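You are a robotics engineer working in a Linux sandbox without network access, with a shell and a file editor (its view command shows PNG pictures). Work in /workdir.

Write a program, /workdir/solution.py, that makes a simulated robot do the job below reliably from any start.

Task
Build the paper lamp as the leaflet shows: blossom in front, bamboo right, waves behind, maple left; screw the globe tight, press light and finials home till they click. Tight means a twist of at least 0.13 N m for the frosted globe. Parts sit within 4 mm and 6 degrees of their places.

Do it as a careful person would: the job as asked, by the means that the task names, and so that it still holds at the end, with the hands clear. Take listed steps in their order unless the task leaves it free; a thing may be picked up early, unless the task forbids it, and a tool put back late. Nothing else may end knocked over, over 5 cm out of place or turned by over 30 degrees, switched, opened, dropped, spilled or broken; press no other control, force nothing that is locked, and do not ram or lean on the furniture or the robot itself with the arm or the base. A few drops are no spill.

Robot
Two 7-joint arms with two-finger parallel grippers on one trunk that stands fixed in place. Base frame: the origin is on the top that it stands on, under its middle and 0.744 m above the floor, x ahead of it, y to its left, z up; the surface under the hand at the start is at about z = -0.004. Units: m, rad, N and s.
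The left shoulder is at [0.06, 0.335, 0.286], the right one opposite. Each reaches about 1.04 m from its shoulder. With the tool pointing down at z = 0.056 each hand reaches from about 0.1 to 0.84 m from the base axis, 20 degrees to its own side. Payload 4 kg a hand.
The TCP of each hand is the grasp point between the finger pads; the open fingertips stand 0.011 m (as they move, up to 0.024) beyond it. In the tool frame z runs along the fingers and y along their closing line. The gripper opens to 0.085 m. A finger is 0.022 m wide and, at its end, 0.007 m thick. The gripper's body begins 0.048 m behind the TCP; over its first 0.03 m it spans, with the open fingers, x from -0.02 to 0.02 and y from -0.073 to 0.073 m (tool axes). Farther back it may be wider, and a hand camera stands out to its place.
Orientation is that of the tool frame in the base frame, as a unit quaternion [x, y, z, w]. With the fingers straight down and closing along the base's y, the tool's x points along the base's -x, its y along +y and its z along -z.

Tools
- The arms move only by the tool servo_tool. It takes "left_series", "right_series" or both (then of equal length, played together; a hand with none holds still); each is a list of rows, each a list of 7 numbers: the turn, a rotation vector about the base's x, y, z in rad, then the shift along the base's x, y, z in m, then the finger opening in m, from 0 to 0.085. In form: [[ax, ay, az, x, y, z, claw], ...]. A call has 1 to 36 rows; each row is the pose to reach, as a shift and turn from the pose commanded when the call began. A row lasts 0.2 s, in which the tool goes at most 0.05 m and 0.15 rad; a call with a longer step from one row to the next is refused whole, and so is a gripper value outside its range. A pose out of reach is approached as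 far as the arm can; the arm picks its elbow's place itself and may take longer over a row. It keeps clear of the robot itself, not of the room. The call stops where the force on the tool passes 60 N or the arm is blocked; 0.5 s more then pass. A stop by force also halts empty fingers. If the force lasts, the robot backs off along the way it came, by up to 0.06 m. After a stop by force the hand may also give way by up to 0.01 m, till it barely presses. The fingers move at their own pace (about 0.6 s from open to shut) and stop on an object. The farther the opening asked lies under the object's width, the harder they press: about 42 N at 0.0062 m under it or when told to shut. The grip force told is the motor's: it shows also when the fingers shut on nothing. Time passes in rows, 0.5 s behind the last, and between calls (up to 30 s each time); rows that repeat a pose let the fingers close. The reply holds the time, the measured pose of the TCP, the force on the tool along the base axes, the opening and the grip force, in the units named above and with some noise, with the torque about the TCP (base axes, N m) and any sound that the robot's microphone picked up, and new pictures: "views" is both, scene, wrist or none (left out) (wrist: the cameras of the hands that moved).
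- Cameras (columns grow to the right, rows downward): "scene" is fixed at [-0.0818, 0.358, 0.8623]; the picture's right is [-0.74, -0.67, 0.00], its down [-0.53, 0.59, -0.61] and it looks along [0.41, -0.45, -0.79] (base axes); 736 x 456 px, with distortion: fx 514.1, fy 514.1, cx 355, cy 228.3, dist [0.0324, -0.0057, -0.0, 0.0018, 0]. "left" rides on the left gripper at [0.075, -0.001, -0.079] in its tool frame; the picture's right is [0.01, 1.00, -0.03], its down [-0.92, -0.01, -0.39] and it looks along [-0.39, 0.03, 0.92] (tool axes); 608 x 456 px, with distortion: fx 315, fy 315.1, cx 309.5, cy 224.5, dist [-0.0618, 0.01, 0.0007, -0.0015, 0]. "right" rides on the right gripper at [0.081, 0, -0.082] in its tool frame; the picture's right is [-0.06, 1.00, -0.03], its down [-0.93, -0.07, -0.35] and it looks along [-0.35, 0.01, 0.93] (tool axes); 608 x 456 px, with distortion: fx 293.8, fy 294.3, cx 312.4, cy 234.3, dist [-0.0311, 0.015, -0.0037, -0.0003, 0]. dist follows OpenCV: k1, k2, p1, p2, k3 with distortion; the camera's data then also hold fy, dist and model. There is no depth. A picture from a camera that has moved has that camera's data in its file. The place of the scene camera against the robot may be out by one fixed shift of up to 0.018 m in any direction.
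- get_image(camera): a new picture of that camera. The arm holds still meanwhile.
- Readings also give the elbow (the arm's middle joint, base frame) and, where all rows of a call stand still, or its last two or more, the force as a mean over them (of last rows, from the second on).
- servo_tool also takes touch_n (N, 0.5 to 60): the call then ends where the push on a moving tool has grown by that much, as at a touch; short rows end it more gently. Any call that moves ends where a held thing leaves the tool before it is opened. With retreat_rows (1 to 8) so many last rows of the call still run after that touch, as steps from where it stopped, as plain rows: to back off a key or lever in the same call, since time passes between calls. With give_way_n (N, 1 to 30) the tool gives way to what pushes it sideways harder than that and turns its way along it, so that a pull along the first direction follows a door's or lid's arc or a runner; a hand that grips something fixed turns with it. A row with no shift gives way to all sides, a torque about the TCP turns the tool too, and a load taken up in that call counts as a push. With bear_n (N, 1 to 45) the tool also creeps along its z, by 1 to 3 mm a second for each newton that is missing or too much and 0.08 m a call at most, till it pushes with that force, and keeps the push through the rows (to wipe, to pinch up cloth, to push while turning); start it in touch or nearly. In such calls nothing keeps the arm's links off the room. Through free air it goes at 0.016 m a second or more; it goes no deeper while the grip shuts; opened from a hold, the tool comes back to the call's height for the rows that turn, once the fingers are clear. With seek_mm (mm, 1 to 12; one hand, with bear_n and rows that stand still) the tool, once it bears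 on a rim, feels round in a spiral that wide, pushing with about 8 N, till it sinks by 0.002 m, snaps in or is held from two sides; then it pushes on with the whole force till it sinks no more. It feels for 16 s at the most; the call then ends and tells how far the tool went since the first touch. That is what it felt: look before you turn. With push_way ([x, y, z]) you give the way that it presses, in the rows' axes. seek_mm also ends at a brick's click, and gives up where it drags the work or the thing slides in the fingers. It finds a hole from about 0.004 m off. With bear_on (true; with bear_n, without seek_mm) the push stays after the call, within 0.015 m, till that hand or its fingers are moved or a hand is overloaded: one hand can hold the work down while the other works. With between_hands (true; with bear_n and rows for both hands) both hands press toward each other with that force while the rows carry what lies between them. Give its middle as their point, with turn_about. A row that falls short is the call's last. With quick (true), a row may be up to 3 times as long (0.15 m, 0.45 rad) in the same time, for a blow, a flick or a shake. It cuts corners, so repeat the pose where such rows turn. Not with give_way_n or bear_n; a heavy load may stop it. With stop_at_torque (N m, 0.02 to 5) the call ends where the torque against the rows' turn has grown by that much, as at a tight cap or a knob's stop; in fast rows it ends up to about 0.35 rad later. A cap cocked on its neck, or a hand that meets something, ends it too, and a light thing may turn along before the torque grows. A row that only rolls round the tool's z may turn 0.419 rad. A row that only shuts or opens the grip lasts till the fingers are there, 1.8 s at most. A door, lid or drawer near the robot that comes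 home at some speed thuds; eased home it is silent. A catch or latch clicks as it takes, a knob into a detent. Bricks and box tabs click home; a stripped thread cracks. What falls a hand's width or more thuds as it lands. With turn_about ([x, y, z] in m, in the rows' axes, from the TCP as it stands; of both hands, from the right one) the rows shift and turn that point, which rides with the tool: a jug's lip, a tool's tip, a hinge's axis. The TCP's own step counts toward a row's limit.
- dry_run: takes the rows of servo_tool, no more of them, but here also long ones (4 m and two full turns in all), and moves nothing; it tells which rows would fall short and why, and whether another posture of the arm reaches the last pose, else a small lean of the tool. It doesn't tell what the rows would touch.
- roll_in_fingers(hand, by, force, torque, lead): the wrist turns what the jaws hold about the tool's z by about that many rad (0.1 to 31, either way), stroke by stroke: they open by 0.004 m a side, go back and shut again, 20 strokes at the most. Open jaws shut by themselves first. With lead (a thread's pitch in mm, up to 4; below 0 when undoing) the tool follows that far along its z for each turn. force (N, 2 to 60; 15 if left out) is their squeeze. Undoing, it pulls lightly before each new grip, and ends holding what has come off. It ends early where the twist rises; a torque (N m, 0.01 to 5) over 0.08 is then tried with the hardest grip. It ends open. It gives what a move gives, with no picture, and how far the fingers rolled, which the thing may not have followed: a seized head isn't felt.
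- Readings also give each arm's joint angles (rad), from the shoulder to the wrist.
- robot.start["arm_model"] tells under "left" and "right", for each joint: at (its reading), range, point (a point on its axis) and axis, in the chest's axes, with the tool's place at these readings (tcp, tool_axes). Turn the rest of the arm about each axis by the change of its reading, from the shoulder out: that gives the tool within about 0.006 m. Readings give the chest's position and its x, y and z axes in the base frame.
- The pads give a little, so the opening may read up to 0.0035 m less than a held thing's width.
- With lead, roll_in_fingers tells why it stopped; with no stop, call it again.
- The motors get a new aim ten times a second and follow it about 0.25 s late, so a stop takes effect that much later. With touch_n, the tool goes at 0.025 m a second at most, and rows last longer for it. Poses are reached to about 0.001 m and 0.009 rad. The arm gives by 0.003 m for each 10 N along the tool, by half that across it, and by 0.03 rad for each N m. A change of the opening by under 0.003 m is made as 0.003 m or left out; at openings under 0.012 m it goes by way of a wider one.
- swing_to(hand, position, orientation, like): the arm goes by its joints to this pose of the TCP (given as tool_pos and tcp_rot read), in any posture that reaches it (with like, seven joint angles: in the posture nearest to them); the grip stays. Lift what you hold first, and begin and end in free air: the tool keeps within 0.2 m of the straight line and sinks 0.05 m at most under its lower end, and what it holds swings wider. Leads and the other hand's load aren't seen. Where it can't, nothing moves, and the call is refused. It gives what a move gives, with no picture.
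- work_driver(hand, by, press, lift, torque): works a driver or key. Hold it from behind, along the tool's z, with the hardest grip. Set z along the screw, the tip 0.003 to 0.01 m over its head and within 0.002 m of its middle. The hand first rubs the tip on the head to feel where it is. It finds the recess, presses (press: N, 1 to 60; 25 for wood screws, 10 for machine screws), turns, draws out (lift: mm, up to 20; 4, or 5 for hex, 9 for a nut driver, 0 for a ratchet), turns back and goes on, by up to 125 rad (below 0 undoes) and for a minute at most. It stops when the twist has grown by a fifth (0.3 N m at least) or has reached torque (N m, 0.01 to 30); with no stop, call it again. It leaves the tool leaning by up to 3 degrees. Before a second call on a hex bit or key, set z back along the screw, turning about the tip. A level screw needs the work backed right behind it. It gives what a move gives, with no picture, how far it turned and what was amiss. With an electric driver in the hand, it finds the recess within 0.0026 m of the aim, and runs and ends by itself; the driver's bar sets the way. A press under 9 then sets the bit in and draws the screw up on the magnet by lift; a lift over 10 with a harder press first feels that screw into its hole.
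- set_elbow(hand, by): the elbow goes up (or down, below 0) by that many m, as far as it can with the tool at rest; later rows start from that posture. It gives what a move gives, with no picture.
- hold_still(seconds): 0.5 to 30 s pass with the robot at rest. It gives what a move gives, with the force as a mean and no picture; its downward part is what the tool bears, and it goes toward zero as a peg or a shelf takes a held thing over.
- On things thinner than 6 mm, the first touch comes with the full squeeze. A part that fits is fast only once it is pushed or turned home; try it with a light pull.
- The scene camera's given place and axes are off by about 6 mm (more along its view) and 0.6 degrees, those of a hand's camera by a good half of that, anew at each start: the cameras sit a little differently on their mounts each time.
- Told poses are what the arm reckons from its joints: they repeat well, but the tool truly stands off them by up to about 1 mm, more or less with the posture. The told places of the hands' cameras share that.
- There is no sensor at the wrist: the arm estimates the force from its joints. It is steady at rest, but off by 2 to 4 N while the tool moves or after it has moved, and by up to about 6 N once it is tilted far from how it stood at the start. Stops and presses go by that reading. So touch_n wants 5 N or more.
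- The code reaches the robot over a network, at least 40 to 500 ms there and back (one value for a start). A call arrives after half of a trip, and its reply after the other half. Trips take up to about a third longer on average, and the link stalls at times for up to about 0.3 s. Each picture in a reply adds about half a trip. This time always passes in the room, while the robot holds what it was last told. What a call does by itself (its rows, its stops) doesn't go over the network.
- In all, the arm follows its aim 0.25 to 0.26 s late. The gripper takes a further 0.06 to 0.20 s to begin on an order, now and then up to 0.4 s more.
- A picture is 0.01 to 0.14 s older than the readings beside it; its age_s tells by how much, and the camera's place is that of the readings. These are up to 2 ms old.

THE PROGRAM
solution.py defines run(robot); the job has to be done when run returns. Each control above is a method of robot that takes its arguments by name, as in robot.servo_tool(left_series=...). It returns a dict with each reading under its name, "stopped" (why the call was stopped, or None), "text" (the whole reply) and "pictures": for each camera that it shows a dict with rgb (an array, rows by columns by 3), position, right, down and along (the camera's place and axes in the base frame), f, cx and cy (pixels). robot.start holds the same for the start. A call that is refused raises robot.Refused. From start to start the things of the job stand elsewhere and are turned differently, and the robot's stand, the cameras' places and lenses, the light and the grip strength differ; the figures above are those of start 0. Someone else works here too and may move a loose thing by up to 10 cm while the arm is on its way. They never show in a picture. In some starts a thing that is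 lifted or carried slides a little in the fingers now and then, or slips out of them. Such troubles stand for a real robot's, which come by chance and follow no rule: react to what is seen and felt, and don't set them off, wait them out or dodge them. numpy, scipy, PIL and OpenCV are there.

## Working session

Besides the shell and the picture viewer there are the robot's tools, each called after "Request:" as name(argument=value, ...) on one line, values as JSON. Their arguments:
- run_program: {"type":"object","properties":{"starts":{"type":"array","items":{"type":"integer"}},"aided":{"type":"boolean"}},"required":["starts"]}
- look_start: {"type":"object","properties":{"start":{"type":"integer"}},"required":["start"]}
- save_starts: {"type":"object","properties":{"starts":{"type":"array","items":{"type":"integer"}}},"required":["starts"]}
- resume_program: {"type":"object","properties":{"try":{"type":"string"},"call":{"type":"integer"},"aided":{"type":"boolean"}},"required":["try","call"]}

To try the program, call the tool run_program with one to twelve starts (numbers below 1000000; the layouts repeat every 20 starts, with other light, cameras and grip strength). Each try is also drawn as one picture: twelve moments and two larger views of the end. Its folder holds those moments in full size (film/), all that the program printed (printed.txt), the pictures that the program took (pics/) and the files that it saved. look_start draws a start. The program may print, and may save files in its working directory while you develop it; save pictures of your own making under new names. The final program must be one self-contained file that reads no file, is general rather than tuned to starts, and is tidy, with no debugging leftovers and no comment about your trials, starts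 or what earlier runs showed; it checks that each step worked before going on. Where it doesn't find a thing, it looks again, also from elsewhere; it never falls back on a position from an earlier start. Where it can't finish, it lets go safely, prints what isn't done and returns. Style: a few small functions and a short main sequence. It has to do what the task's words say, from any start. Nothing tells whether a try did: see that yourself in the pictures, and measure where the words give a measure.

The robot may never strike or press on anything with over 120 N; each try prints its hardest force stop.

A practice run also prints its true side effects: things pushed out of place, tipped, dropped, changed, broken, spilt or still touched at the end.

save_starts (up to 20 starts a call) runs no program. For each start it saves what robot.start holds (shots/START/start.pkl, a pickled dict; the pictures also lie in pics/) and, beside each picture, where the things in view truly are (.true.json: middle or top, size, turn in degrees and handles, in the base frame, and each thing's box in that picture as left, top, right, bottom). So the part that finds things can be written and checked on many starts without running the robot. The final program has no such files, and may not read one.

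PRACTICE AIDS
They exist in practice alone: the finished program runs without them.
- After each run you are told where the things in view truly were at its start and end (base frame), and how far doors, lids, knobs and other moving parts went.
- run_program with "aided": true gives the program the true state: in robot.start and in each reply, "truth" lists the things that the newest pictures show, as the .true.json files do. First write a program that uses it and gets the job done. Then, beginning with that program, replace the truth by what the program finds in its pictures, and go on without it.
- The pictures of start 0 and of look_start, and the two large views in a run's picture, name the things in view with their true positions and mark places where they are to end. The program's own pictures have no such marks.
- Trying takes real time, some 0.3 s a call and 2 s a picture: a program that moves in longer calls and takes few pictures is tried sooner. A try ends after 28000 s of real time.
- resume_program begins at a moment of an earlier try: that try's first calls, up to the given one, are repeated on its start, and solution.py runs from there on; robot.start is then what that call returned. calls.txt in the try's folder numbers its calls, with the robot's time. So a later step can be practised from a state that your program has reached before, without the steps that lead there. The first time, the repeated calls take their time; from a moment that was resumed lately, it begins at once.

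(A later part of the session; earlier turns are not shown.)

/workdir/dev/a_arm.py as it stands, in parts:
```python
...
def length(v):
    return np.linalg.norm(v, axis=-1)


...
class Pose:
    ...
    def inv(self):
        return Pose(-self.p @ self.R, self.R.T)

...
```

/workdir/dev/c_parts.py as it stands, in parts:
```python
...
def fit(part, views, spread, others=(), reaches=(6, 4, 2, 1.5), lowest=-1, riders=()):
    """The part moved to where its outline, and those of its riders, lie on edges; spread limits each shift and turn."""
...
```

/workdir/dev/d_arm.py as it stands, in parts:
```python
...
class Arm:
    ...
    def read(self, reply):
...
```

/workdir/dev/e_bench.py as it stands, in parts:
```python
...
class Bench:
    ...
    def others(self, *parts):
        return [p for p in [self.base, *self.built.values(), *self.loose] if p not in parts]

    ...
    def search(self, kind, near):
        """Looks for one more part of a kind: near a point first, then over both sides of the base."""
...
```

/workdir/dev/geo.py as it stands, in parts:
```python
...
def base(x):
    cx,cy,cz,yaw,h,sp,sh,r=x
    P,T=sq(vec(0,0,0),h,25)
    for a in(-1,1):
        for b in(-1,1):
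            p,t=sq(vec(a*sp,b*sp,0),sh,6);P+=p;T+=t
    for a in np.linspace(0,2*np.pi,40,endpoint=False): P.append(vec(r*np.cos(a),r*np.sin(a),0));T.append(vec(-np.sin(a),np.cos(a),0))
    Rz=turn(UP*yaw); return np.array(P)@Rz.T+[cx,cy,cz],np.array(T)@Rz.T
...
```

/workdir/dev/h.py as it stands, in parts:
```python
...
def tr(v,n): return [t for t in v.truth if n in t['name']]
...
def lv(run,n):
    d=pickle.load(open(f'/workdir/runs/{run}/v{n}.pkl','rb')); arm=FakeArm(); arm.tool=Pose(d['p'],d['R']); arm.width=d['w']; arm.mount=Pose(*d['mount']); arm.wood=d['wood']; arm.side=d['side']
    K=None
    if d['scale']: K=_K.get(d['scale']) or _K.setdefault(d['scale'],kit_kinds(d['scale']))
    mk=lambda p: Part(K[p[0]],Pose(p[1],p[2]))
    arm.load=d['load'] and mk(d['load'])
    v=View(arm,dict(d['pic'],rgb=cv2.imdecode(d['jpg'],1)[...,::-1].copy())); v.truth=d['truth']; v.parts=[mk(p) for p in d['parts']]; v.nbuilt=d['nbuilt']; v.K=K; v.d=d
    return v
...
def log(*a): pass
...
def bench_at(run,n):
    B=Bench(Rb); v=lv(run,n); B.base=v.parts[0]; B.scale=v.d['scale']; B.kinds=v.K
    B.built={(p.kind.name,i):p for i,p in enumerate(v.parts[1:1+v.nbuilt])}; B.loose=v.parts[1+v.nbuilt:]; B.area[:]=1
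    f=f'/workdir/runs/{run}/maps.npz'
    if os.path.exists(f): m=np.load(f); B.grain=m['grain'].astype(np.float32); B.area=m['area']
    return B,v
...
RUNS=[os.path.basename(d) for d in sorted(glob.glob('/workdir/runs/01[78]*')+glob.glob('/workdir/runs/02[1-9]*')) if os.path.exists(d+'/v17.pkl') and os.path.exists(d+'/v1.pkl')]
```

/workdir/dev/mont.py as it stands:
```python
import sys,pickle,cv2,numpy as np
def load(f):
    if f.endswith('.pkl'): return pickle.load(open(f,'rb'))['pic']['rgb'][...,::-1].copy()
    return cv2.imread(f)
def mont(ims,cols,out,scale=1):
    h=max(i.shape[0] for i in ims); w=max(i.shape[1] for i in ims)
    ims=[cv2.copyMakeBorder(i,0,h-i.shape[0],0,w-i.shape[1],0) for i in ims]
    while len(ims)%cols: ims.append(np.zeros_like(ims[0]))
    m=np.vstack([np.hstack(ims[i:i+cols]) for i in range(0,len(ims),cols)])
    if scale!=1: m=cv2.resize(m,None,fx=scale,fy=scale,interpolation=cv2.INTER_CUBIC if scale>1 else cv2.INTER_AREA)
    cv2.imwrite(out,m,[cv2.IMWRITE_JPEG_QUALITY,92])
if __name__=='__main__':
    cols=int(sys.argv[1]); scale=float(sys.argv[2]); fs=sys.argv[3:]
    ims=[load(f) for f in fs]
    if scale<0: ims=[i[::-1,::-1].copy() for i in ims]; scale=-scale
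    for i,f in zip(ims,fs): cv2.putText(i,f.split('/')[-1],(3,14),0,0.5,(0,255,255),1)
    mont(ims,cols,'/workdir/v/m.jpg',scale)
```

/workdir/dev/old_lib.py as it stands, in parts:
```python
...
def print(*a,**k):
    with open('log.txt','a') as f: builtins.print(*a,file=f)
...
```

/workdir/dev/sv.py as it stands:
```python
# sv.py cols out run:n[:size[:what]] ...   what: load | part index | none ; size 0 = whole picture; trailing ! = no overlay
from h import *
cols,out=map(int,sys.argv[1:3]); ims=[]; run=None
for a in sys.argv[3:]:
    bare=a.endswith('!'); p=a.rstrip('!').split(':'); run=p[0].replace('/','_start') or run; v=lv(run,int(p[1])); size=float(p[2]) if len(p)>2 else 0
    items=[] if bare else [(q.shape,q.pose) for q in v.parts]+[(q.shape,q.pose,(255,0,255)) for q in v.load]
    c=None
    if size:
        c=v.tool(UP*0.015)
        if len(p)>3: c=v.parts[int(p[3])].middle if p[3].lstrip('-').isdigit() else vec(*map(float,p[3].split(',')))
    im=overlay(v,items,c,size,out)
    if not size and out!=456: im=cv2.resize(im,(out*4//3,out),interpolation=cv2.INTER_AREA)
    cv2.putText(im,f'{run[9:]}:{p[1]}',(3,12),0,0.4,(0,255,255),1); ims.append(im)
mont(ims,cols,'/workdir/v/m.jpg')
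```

View /workdir/v/m.jpg

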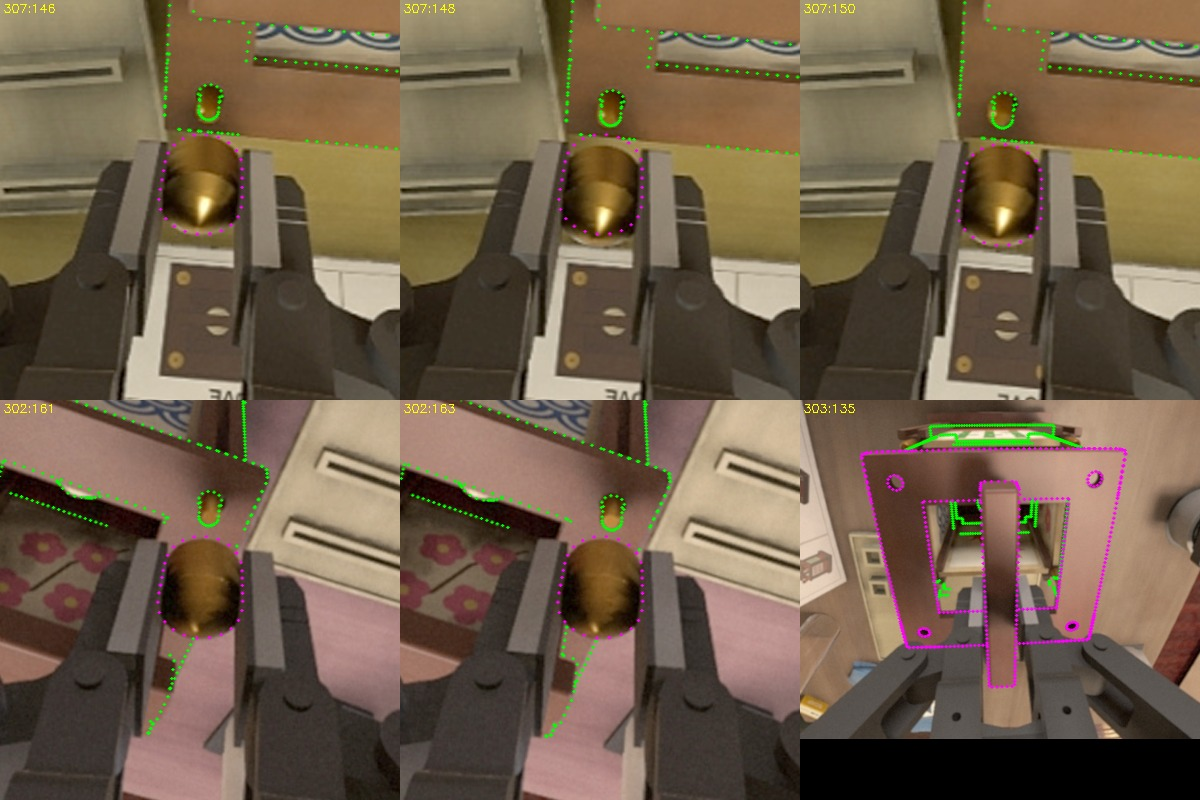

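```bash
cd /workdir
dev/lg 022/302 | awk "/STEP \('frame'/,0" | grep -v 'swing\|STATE\|went' | cut -c1-110 | sed 's/  */ /g' | awk '/#15[3-9]|#16[0-5]|#16[6-9]|#17[0-3]/' | head -64 | paste - - ; echo; dev/lg 022/303 | awk "/STEP \('panel', 'maple/,0" | grep -v 'swing\|STATE\|refit' | cut -c1-110 | sed 's/  */ /g' | head -44 | paste - -
```

```text
1318 #153 base .384 [-.1 -1.2 .0] err[-.6 -.6 .9] 7.139	1320 #154 base .322 [-.183 .486 .006] err[-.8 -.1 .9] 7.164
1320 #154 load frame [-1.0 .0 2.0] err[-.6 -.8 .5] tilt1	1320 #154 pin 0 .469 [.039 -.456 .010]
1320 #154 pin 1 .412 [.045 -.389 -.008]	1320 #154 pin 2 .218 [-.3 -1.4 .0]
1320 #154 pin 3 .283 [.455 .428 -.001]	1324 #154 sink [-.5 .1 -7.3]
1325 #154 > l [.261 -.103 .203] F [-2.3 1.7 .2] TOUCH	1325 #154 lower [.3 -1.2 -.4]
1331 #156 base .315 [-.038 .116 -.094] err[-.9 -.0 .8] 7.160	1331 #156 BUILT frame [.335 .243 .169 .069] [.139 -.069 -.373] err[-.9 1.0 -.3] cpu 65.330
1331 #156 STEP ('finial', 0)	1331 #156 PLAN finial [.250 .107 .011] 8.294 left [.0 .0 -1.0] .000 -> [.313 -.142 .162]
1339 #158 refit finial .548 [.220 -.423 .068] .552 [.241 -.432 .153] True -	1341 #159 refit finial .535 [.122 -.370 .204] .539 [.169 -.454 .325] True -
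1354 #160 rival .233 .234 [-.147 .023 .007] [.000 .000 -.002]	1354 #160 base .233 [.2 -1.1 .0] err[-.7 -1.1 .8] 7.274
1356 #161 base .258 [.1 -.8 .0] err[-.8 -.8 .8] 7.168	1356 #161 load finial [-1.0 .0 .5] -
1360 #161 > l [.314 -.145 .195] F [-2.0 .8 -1.6] TOUCH	1360 #161 sink [.6 -1.8 -.6]
1378 #161 sink [1.9 -3.3 -1.0]	1394 #161 sink [2.3 2.1 -1.0]
1394 #161 RETRY the finial did not go in	1397 #162 rival .237 .237 [.000 .000 .000] [.000 .000 .000]
1397 #162 base .237 [.629 .277 .004] err[-.1 -.5 .8] 6.779	1400 #163 base .260 [.528 .629 .011] err[-.2 -.2 .9] 6.725
1400 #163 load finial [-1.0 .0 .5] -	1403 #163 sink [.0 -.5 -7.0]
1405 #163 > l [.315 -.143 .185] F [-1.4 2.5 -.4] heard: snap|TOUCH	1405 #163 lower [-.3 -.9 .4]
1405 #163 finial [-.3 -.9 .4]	1410 #165 base .299 [-.250 .417 .059] err[-.5 .3 .9] 6.712
1410 #165 BUILT finial [.342 .195 .163 .063] [.7 -.4 -.1] - cpu 72.163	1410 #165 STEP ('finial', 1)
1410 #165 PLAN finial [.208 .167 .011] 9.101 right [.0 .0 -1.0] .000 -> [.302 -.048 .162]	1438 #167 refit finial .576 [.573 -.117 -.160] .574 [.611 -.096 -.430] True -
1441 #168 refit finial .517 [.6 -.0 -1.2] .502 [.7 .0 -1.4] True -	1455 #169 base .321 [.119 .592 .015] err[-.4 .9 .9] 7.038
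1456 #170 base .322 [.132 -.192 .012] err[-.2 .7 .9] 6.858	1456 #170 load finial [-.500 .000 -.500] -
1460 #170 sink [-.1 .5 -7.1]	1461 #170 > r [.302 -.046 .184] F [-1.6 -1.4 -.9] heard: snap|TOUCH
1461 #170 lower [.4 1.2 -.9]	1461 #170 finial [.4 1.2 -.9]
1467 #172 base .313 [-.250 -.573 .040] err[-.5 .1 1.0] 7.032	1467 #172 BUILT finial [.402 .196 .195 .075] [.368 .527 -.024] - cpu 76.324
1467 #172 STEP ('finial', 2)	1467 #172 PLAN finial [.198 .024 .012] 9.436 left [.0 .0 -1.0] .000 -> [.219 -.154 .162]

1198 #123 STEP ('panel', 'maple')	1198 #123 PLAN panel [.489 -.253 .060] 1.983 right [.0 .0 -1.0] .000 -> [.331 -.018 .070]
1233 #127 base .316 [-.7 1.0 .0] err[-.243 .106 -.077] 1.319	1236 #128 base .349 [.020 .010 .007] err[-.222 .116 -.069] 1.294
1236 #128 load panel [-.500 .000 -.001] err[-.3 .6 1.0]	1245 #128 board None [.2 -.7 -20.5]
1249 #128 board .108 [.5 .0 -105.6]	1251 #128 > r [.330 -.016 .179] F [-1.2 -1.3 3.8] TOUCH
1251 #128 lower [.6 1.2 .0]	1258 #130 base .328 [-.068 -.038 .010] err[-.290 .078 -.059] 1.183
1258 #130 BUILT panel [.464 .375 .354 .330] [.294 -.229 .231] err[-.382 -.078 .008] cpu 60.702	1258 #130 STEP ('frame', 0)
1258 #130 PLAN frame [.478 .223 .031] 2.015 left [.0 .0 -1.0] .000 -> [.331 -.070 .177]	1289 #134 rival .230 .410 [-3.5 13.5 -.0] [.000 .000 -.001]
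1289 #134 base .430 [-2.5 12.8 .0] err[-2.8 12.9 -.1] .808	1291 #135 base .277 [-.8 -.1 .0] err[-3.5 12.8 -.1] .780
1291 #135 load frame [-1.5 .0 -2.0] err[-.580 -.601 .204] tilt1	1291 #135 pin 0 .112 [.2 -2.0 -.0]
1291 #135 pin 1 .054 [-.213 -.126 -.004]	1291 #135 pin 2 .058 [-.8 -1.0 .0]
1291 #135 pin 3 .044 [-.208 .571 .019]	1296 #135 > l [.328 -.059 .248] F [.6 -2.2 -.4] TOUCH
1296 #135 sink [.4 -.4 2.1]	1313 #135 > l [.328 -.060 .248] F [-1.0 -1.0 8.3] went: [-.0005, -.0004, .0]
1313 #135 sink [.5 -1.2 2.2]	1330 #135 > l [.333 -.061 .249] F [-2.3 .0 9.1] went: [.0058, -.0011, .0002]
1330 #135 sink [6.0 -2.4 2.3]	1330 #135 RETRY the frame did not go in
1333 #136 base .474 [-.7 .3 -.0] err[-4.3 13.2 -.1] 1.004	1336 #137 base .274 [-.173 -.026 -.003] err[-4.4 13.1 -.1] 1.056
1336 #137 load frame [.000 .000 .000] err[-.0 1.2 2.5]	1336 #137 pin 0 .101 [-2.4 -.8 -.0]
1336 #137 pin 1 .064 [.141 .058 .004]	1336 #137 pin 2 .070 [-.9 -1.1 .0]
1336 #137 pin 3 .051 [.400 .559 .009]	1340 #137 > l [.327 -.059 .248] F [-.1 -1.2 1.8] TOUCH
1340 #137 sink [.3 -1.1 2.1]	1357 #137 > l [.327 -.061 .248] F [-.2 -.8 8.1] went: [-.0003, -.0011, .0]
1357 #137 sink [.6 -2.5 2.2]	1374 #137 > l [.333 -.062 .249] F [-.7 .0 7.9] went: [.0057, -.0013, .0002]
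1374 #137 sink [6.4 -3.9 2.3]	1374 #137 RETRY the frame did not go in
1378 #138 base .433 [-.653 .644 .000] err[-5.1 13.8 -.1] .911	1380 #139 base .266 [-.669 .013 .001] err[-5.8 13.8 -.1] .827
```

```bash
cd /workdir/dev; cat > tt.py <<'E'
import sys,pickle,re
run=sys.argv[1].replace('/','_start')
for n in sys.argv[3:]:
    d=pickle.load(open(f'/workdir/runs/{run}/v{n}.pkl','rb'))
    print(n,' '.join(f"{t['name'].split()[-1][:4]}{[round(c*1000) for c in t['centre']]}y{t['yaw']:.0f}"+(f"t{t['tilt']}" if t['tilt'] else '') for t in d['truth'] if re.search(sys.argv[2],t['name'])).replace(', ',','))
E
python3 tt.py 022/303 'post|maple|frame' 127 129 130 134 135 136 137; python3 tt.py 022/302 'post|finial|frame' 160 161 163; python3 sv.py 2 456 022/303:130:0.25:0.331,-0.07,0.15 022/303:134:0.25:0.331,-0.07,0.15
```

```text
127 post[279,-124,101]y-179 post[277,-18,101]y-89 post[385,-122,101]y-179 post[383,-16,101]y91 pane[365,-17,309]y-179 fram[478,223,30]y87
129 post[279,-124,101]y-179 post[277,-18,101]y-89 post[385,-122,101]y-179 post[383,-16,101]y91 pane[330,-17,119]y-179 fram[478,223,30]y87
130 post[279,-124,101]y-179 post[277,-18,101]y-89 post[385,-122,101]y-179 post[383,-16,101]y91 pane[330,-17,119]y-179 fram[478,223,30]y87
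134 post[279,-124,101]y-179 post[277,-18,101]y-89 post[385,-122,101]y-179 post[383,-16,101]y91 pane[330,-17,119]y-179 fram[330,-34,297]y91
135 post[279,-124,101]y-179 post[277,-18,101]y-89 post[385,-122,101]y-179 post[383,-16,101]y91 pane[330,-17,119]y-179 fram[329,-56,240]y91t1
136 post[279,-125,101]y-179 post[277,-18,101]y-89 post[386,-123,101]y-179t1 post[384,-16,101]y91t1 pane[331,-17,119]y-179 fram[327,-24,296]y91
137 post[279,-125,101]y-179 post[277,-18,101]y-89 post[386,-123,101]y-179t1 post[384,-16,101]y91t1 pane[331,-17,119]y-179 fram[327,-59,237]y91
160 post[220,-154,87]y7 post[208,-60,87]y-173 post[314,-142,87]y-173 post[302,-48,87]y7 fram[261,-102,173]y-83
161 post[220,-154,87]y7 post[208,-60,87]y-173 post[314,-142,87]y-173 post[302,-48,87]y7 fram[261,-102,173]y-83
163 post[220,-154,87]y8 post[208,-60,87]y-173 post[314,-142,87]y-173 post[302,-48,87]y7 fram[261,-101,173]y-83
```

View /workdir/v/m.jpg

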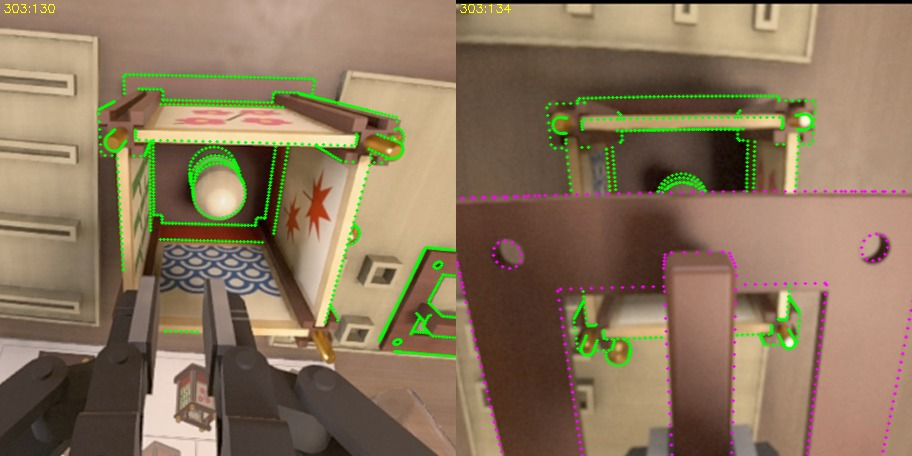

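```bash
cd /workdir/dev
cat > t_tmp.py <<'E'
import re,glob,collections
S=collections.defaultdict(collections.Counter)
for d in glob.glob('../runs/02[12]*')+glob.glob('../runs/018*'):
    if d[-12:] in('021_start208','021_start209','022_start303','022_start300','022_start307','021_start215','021_start218'): continue
    for blk in open(d+'/log.txt').read().split('  load ')[1:]:
        z=[float(m) for m in re.findall(r'sink \[\S+ \S+ (\S+)\]',blk)]
        if z: S[blk.split()[0]]['fail' if 'did not go in' in blk else len(z)]+=1
for k in S: print(k,dict(S[k]))
E
python3 t_tmp.py; cat > t_lamp.py <<'E'
from h import *
import re
cv2.setNumThreads(1)
SETS_={'frame':('frame',),'posts':('frame','post'),'all':('frame','post','panel','finial')}
E=collections.defaultdict(list); TT=collections.defaultdict(float)
for run in [r for r in RUNS if r[:3] in('021','022') and r not in('021_start208','021_start209')][int(sys.argv[1])::2]:
    L=open(f'../runs/{run}/log.txt').read()
    for blk in L.split('STATE')[1:]:
        m=re.search(r'  base .*\n\d+ #(\d+)   load (\w+) \[.*?\] (?:err\[(\S+) (\S+))?',blk)
        if not m or m[2] not in('slat','panel','frame','finial'): continue
        n=int(m[1]); vs=[lv(run,n-1),lv(run,n)]
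        for key,names in SETS_.items():
            B,_=bench_at(run,n-1); t0=time.time()
            for views in(vs[:1],vs):
                seen=fit(B.base,views,(0.002,0.002,0.0001,0,0,0.03),B.others(),riders=[p for p in B.built.values() if p.kind.name in names])
                for p in B.built.values(): p.pose=seen.pose@B.base.pose.inv@p.pose
                B.base.pose=seen.pose
            P=sorted([p for p in B.built.values() if p.kind.name=='post'],key=lambda p:length((p.middle-vs[1].tool.p)[:2]))[:{'frame':4,'finial':1}.get(m[2],2)]
            T=[t for v in vs for t in tr(v,'post')]
            e=np.mean([min(((p.middle-t['centre'])[:2]*1000 for t in T),key=length) for p in P],0)
            if length(e)<20: E[m[2],key].append((length(e),length(e-[float(m[3]),float(m[4])]) if m[3] and abs(float(m[3]))<5 else np.nan,seen.score,time.time()-t0))
pickle.dump(dict(E),open(f'/tmp/E{sys.argv[1]}','wb'))
E
export OPENBLAS_NUM_THREADS=1; (python3 t_lamp.py 0 & python3 t_lamp.py 1; wait); cat > /tmp/s.py <<'E'
import pickle,numpy as np
np.set_printoptions(precision=2,suppress=True)
a,b=[pickle.load(open(f'/tmp/E{i}','rb')) for i in(0,1)]
for k in a:
    A=np.array(a[k]+b[k]); print(k,len(A),'abs',np.percentile(A[:,0],[50,90,100]),'rel',np.nanpercentile(A[:,1],[50,90,100]),'score',np.percentile(A[:,2],[0,10,50]),'t %.2f'%A[:,3].mean())
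E
python3 /tmp/s.py 2>/dev/null
```

```text
light {1: 26}
globe {1: 23, 'fail': 2, 2: 1}
post {1: 77, 2: 9, 'fail': 2}
frame {1: 21, 2: 1}
finial {1: 46, 'fail': 11, 2: 2, 3: 2}
('slat', 'frame') 75 abs [0.77 1.29 1.79] rel [0.69 1.31 2.35] score [0.39 0.44 0.5 ] t 0.05
('slat', 'posts') 75 abs [0.66 1.24 1.53] rel [0.73 1.31 2.36] score [0.34 0.42 0.47] t 0.14
('slat', 'all') 75 abs [0.66 1.24 1.53] rel [0.73 1.31 2.36] score [0.34 0.42 0.47] t 0.14
('panel', 'frame') 70 abs [0.68 1.3  1.97] rel [0.74 1.43 2.88] score [0.35 0.38 0.46] t 0.05
('panel', 'posts') 70 abs [0.54 1.06 1.91] rel [0.63 1.25 2.67] score [0.29 0.36 0.42] t 0.14
('panel', 'all') 70 abs [0.56 1.25 1.91] rel [0.61 1.21 2.5 ] score [0.33 0.38 0.43] t 0.18
('frame', 'frame') 17 abs [0.76 1.22 1.28] rel [0.65 0.92 1.27] score [0.24 0.26 0.32] t 0.05
('frame', 'posts') 17 abs [0.56 1.33 3.17] rel [0.58 1.4  2.17] score [0.18 0.21 0.25] t 0.17
('frame', 'all') 17 abs [0.42 1.05 1.2 ] rel [0.55 0.8  0.98] score [0.25 0.26 0.31] t 0.27
('finial', 'frame') 56 abs [0.85 1.36 1.98] rel [nan nan nan] score [0.18 0.22 0.28] t 0.12
('finial', 'posts') 56 abs [0.72 1.21 1.96] rel [nan nan nan] score [0.15 0.18 0.24] t 0.22
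('finial', 'all') 56 abs [0.67 1.17 1.96] rel [nan nan nan] score [0.12 0.15 0.2 ] t 0.35
```

```bash
cd /workdir && ls dev && wc -l dev/[a-f]_*.py && cat dev/build.sh
```

```text
a_arm.py
b_vis.py
build.sh
c_parts.py
crop.py
d_arm.py
e1.py
e2.py
e3.py
e4.py
e5.py
e6.py
e7.py
e8.py
e_bench.py
ed.py
f_steps.py
geo.py
geo2.py
h.py
lg
mont.py
moves.py
old_arm_e5.py
old_lib.py
res.sh
side.py
sv.py
t_conf.py
t_find.py
t_lamp.py
t_plan.py
t_refit.py
t_show.py
t_slide.py
t_surv.py
t_tmp.py
t_white.py
t_yaw.py
t_yaw0.py
tt.py
x_dbg.py
xlib.py
   94 dev/a_arm.py
  269 dev/b_vis.py
  238 dev/c_parts.py
  190 dev/d_arm.py
  283 dev/e_bench.py
  342 dev/f_steps.py
 1416 total
#!/bin/bash
cd /workdir
if [ "$1" = dbg ]; then (echo 'import os; os.environ["OPENBLAS_NUM_THREADS"]="1"'; cat dev/[a-g]_*.py dev/x_dbg.py $2) > solution.py; else cat dev/[a-g]_*.py | grep -v '#dbg$' > solution.py; fi
python3 -m py_compile solution.py && wc -l solution.py; d=bak/$(date +%d%H%M); mkdir -p $d; cp dev/[a-g]_*.py $d
```

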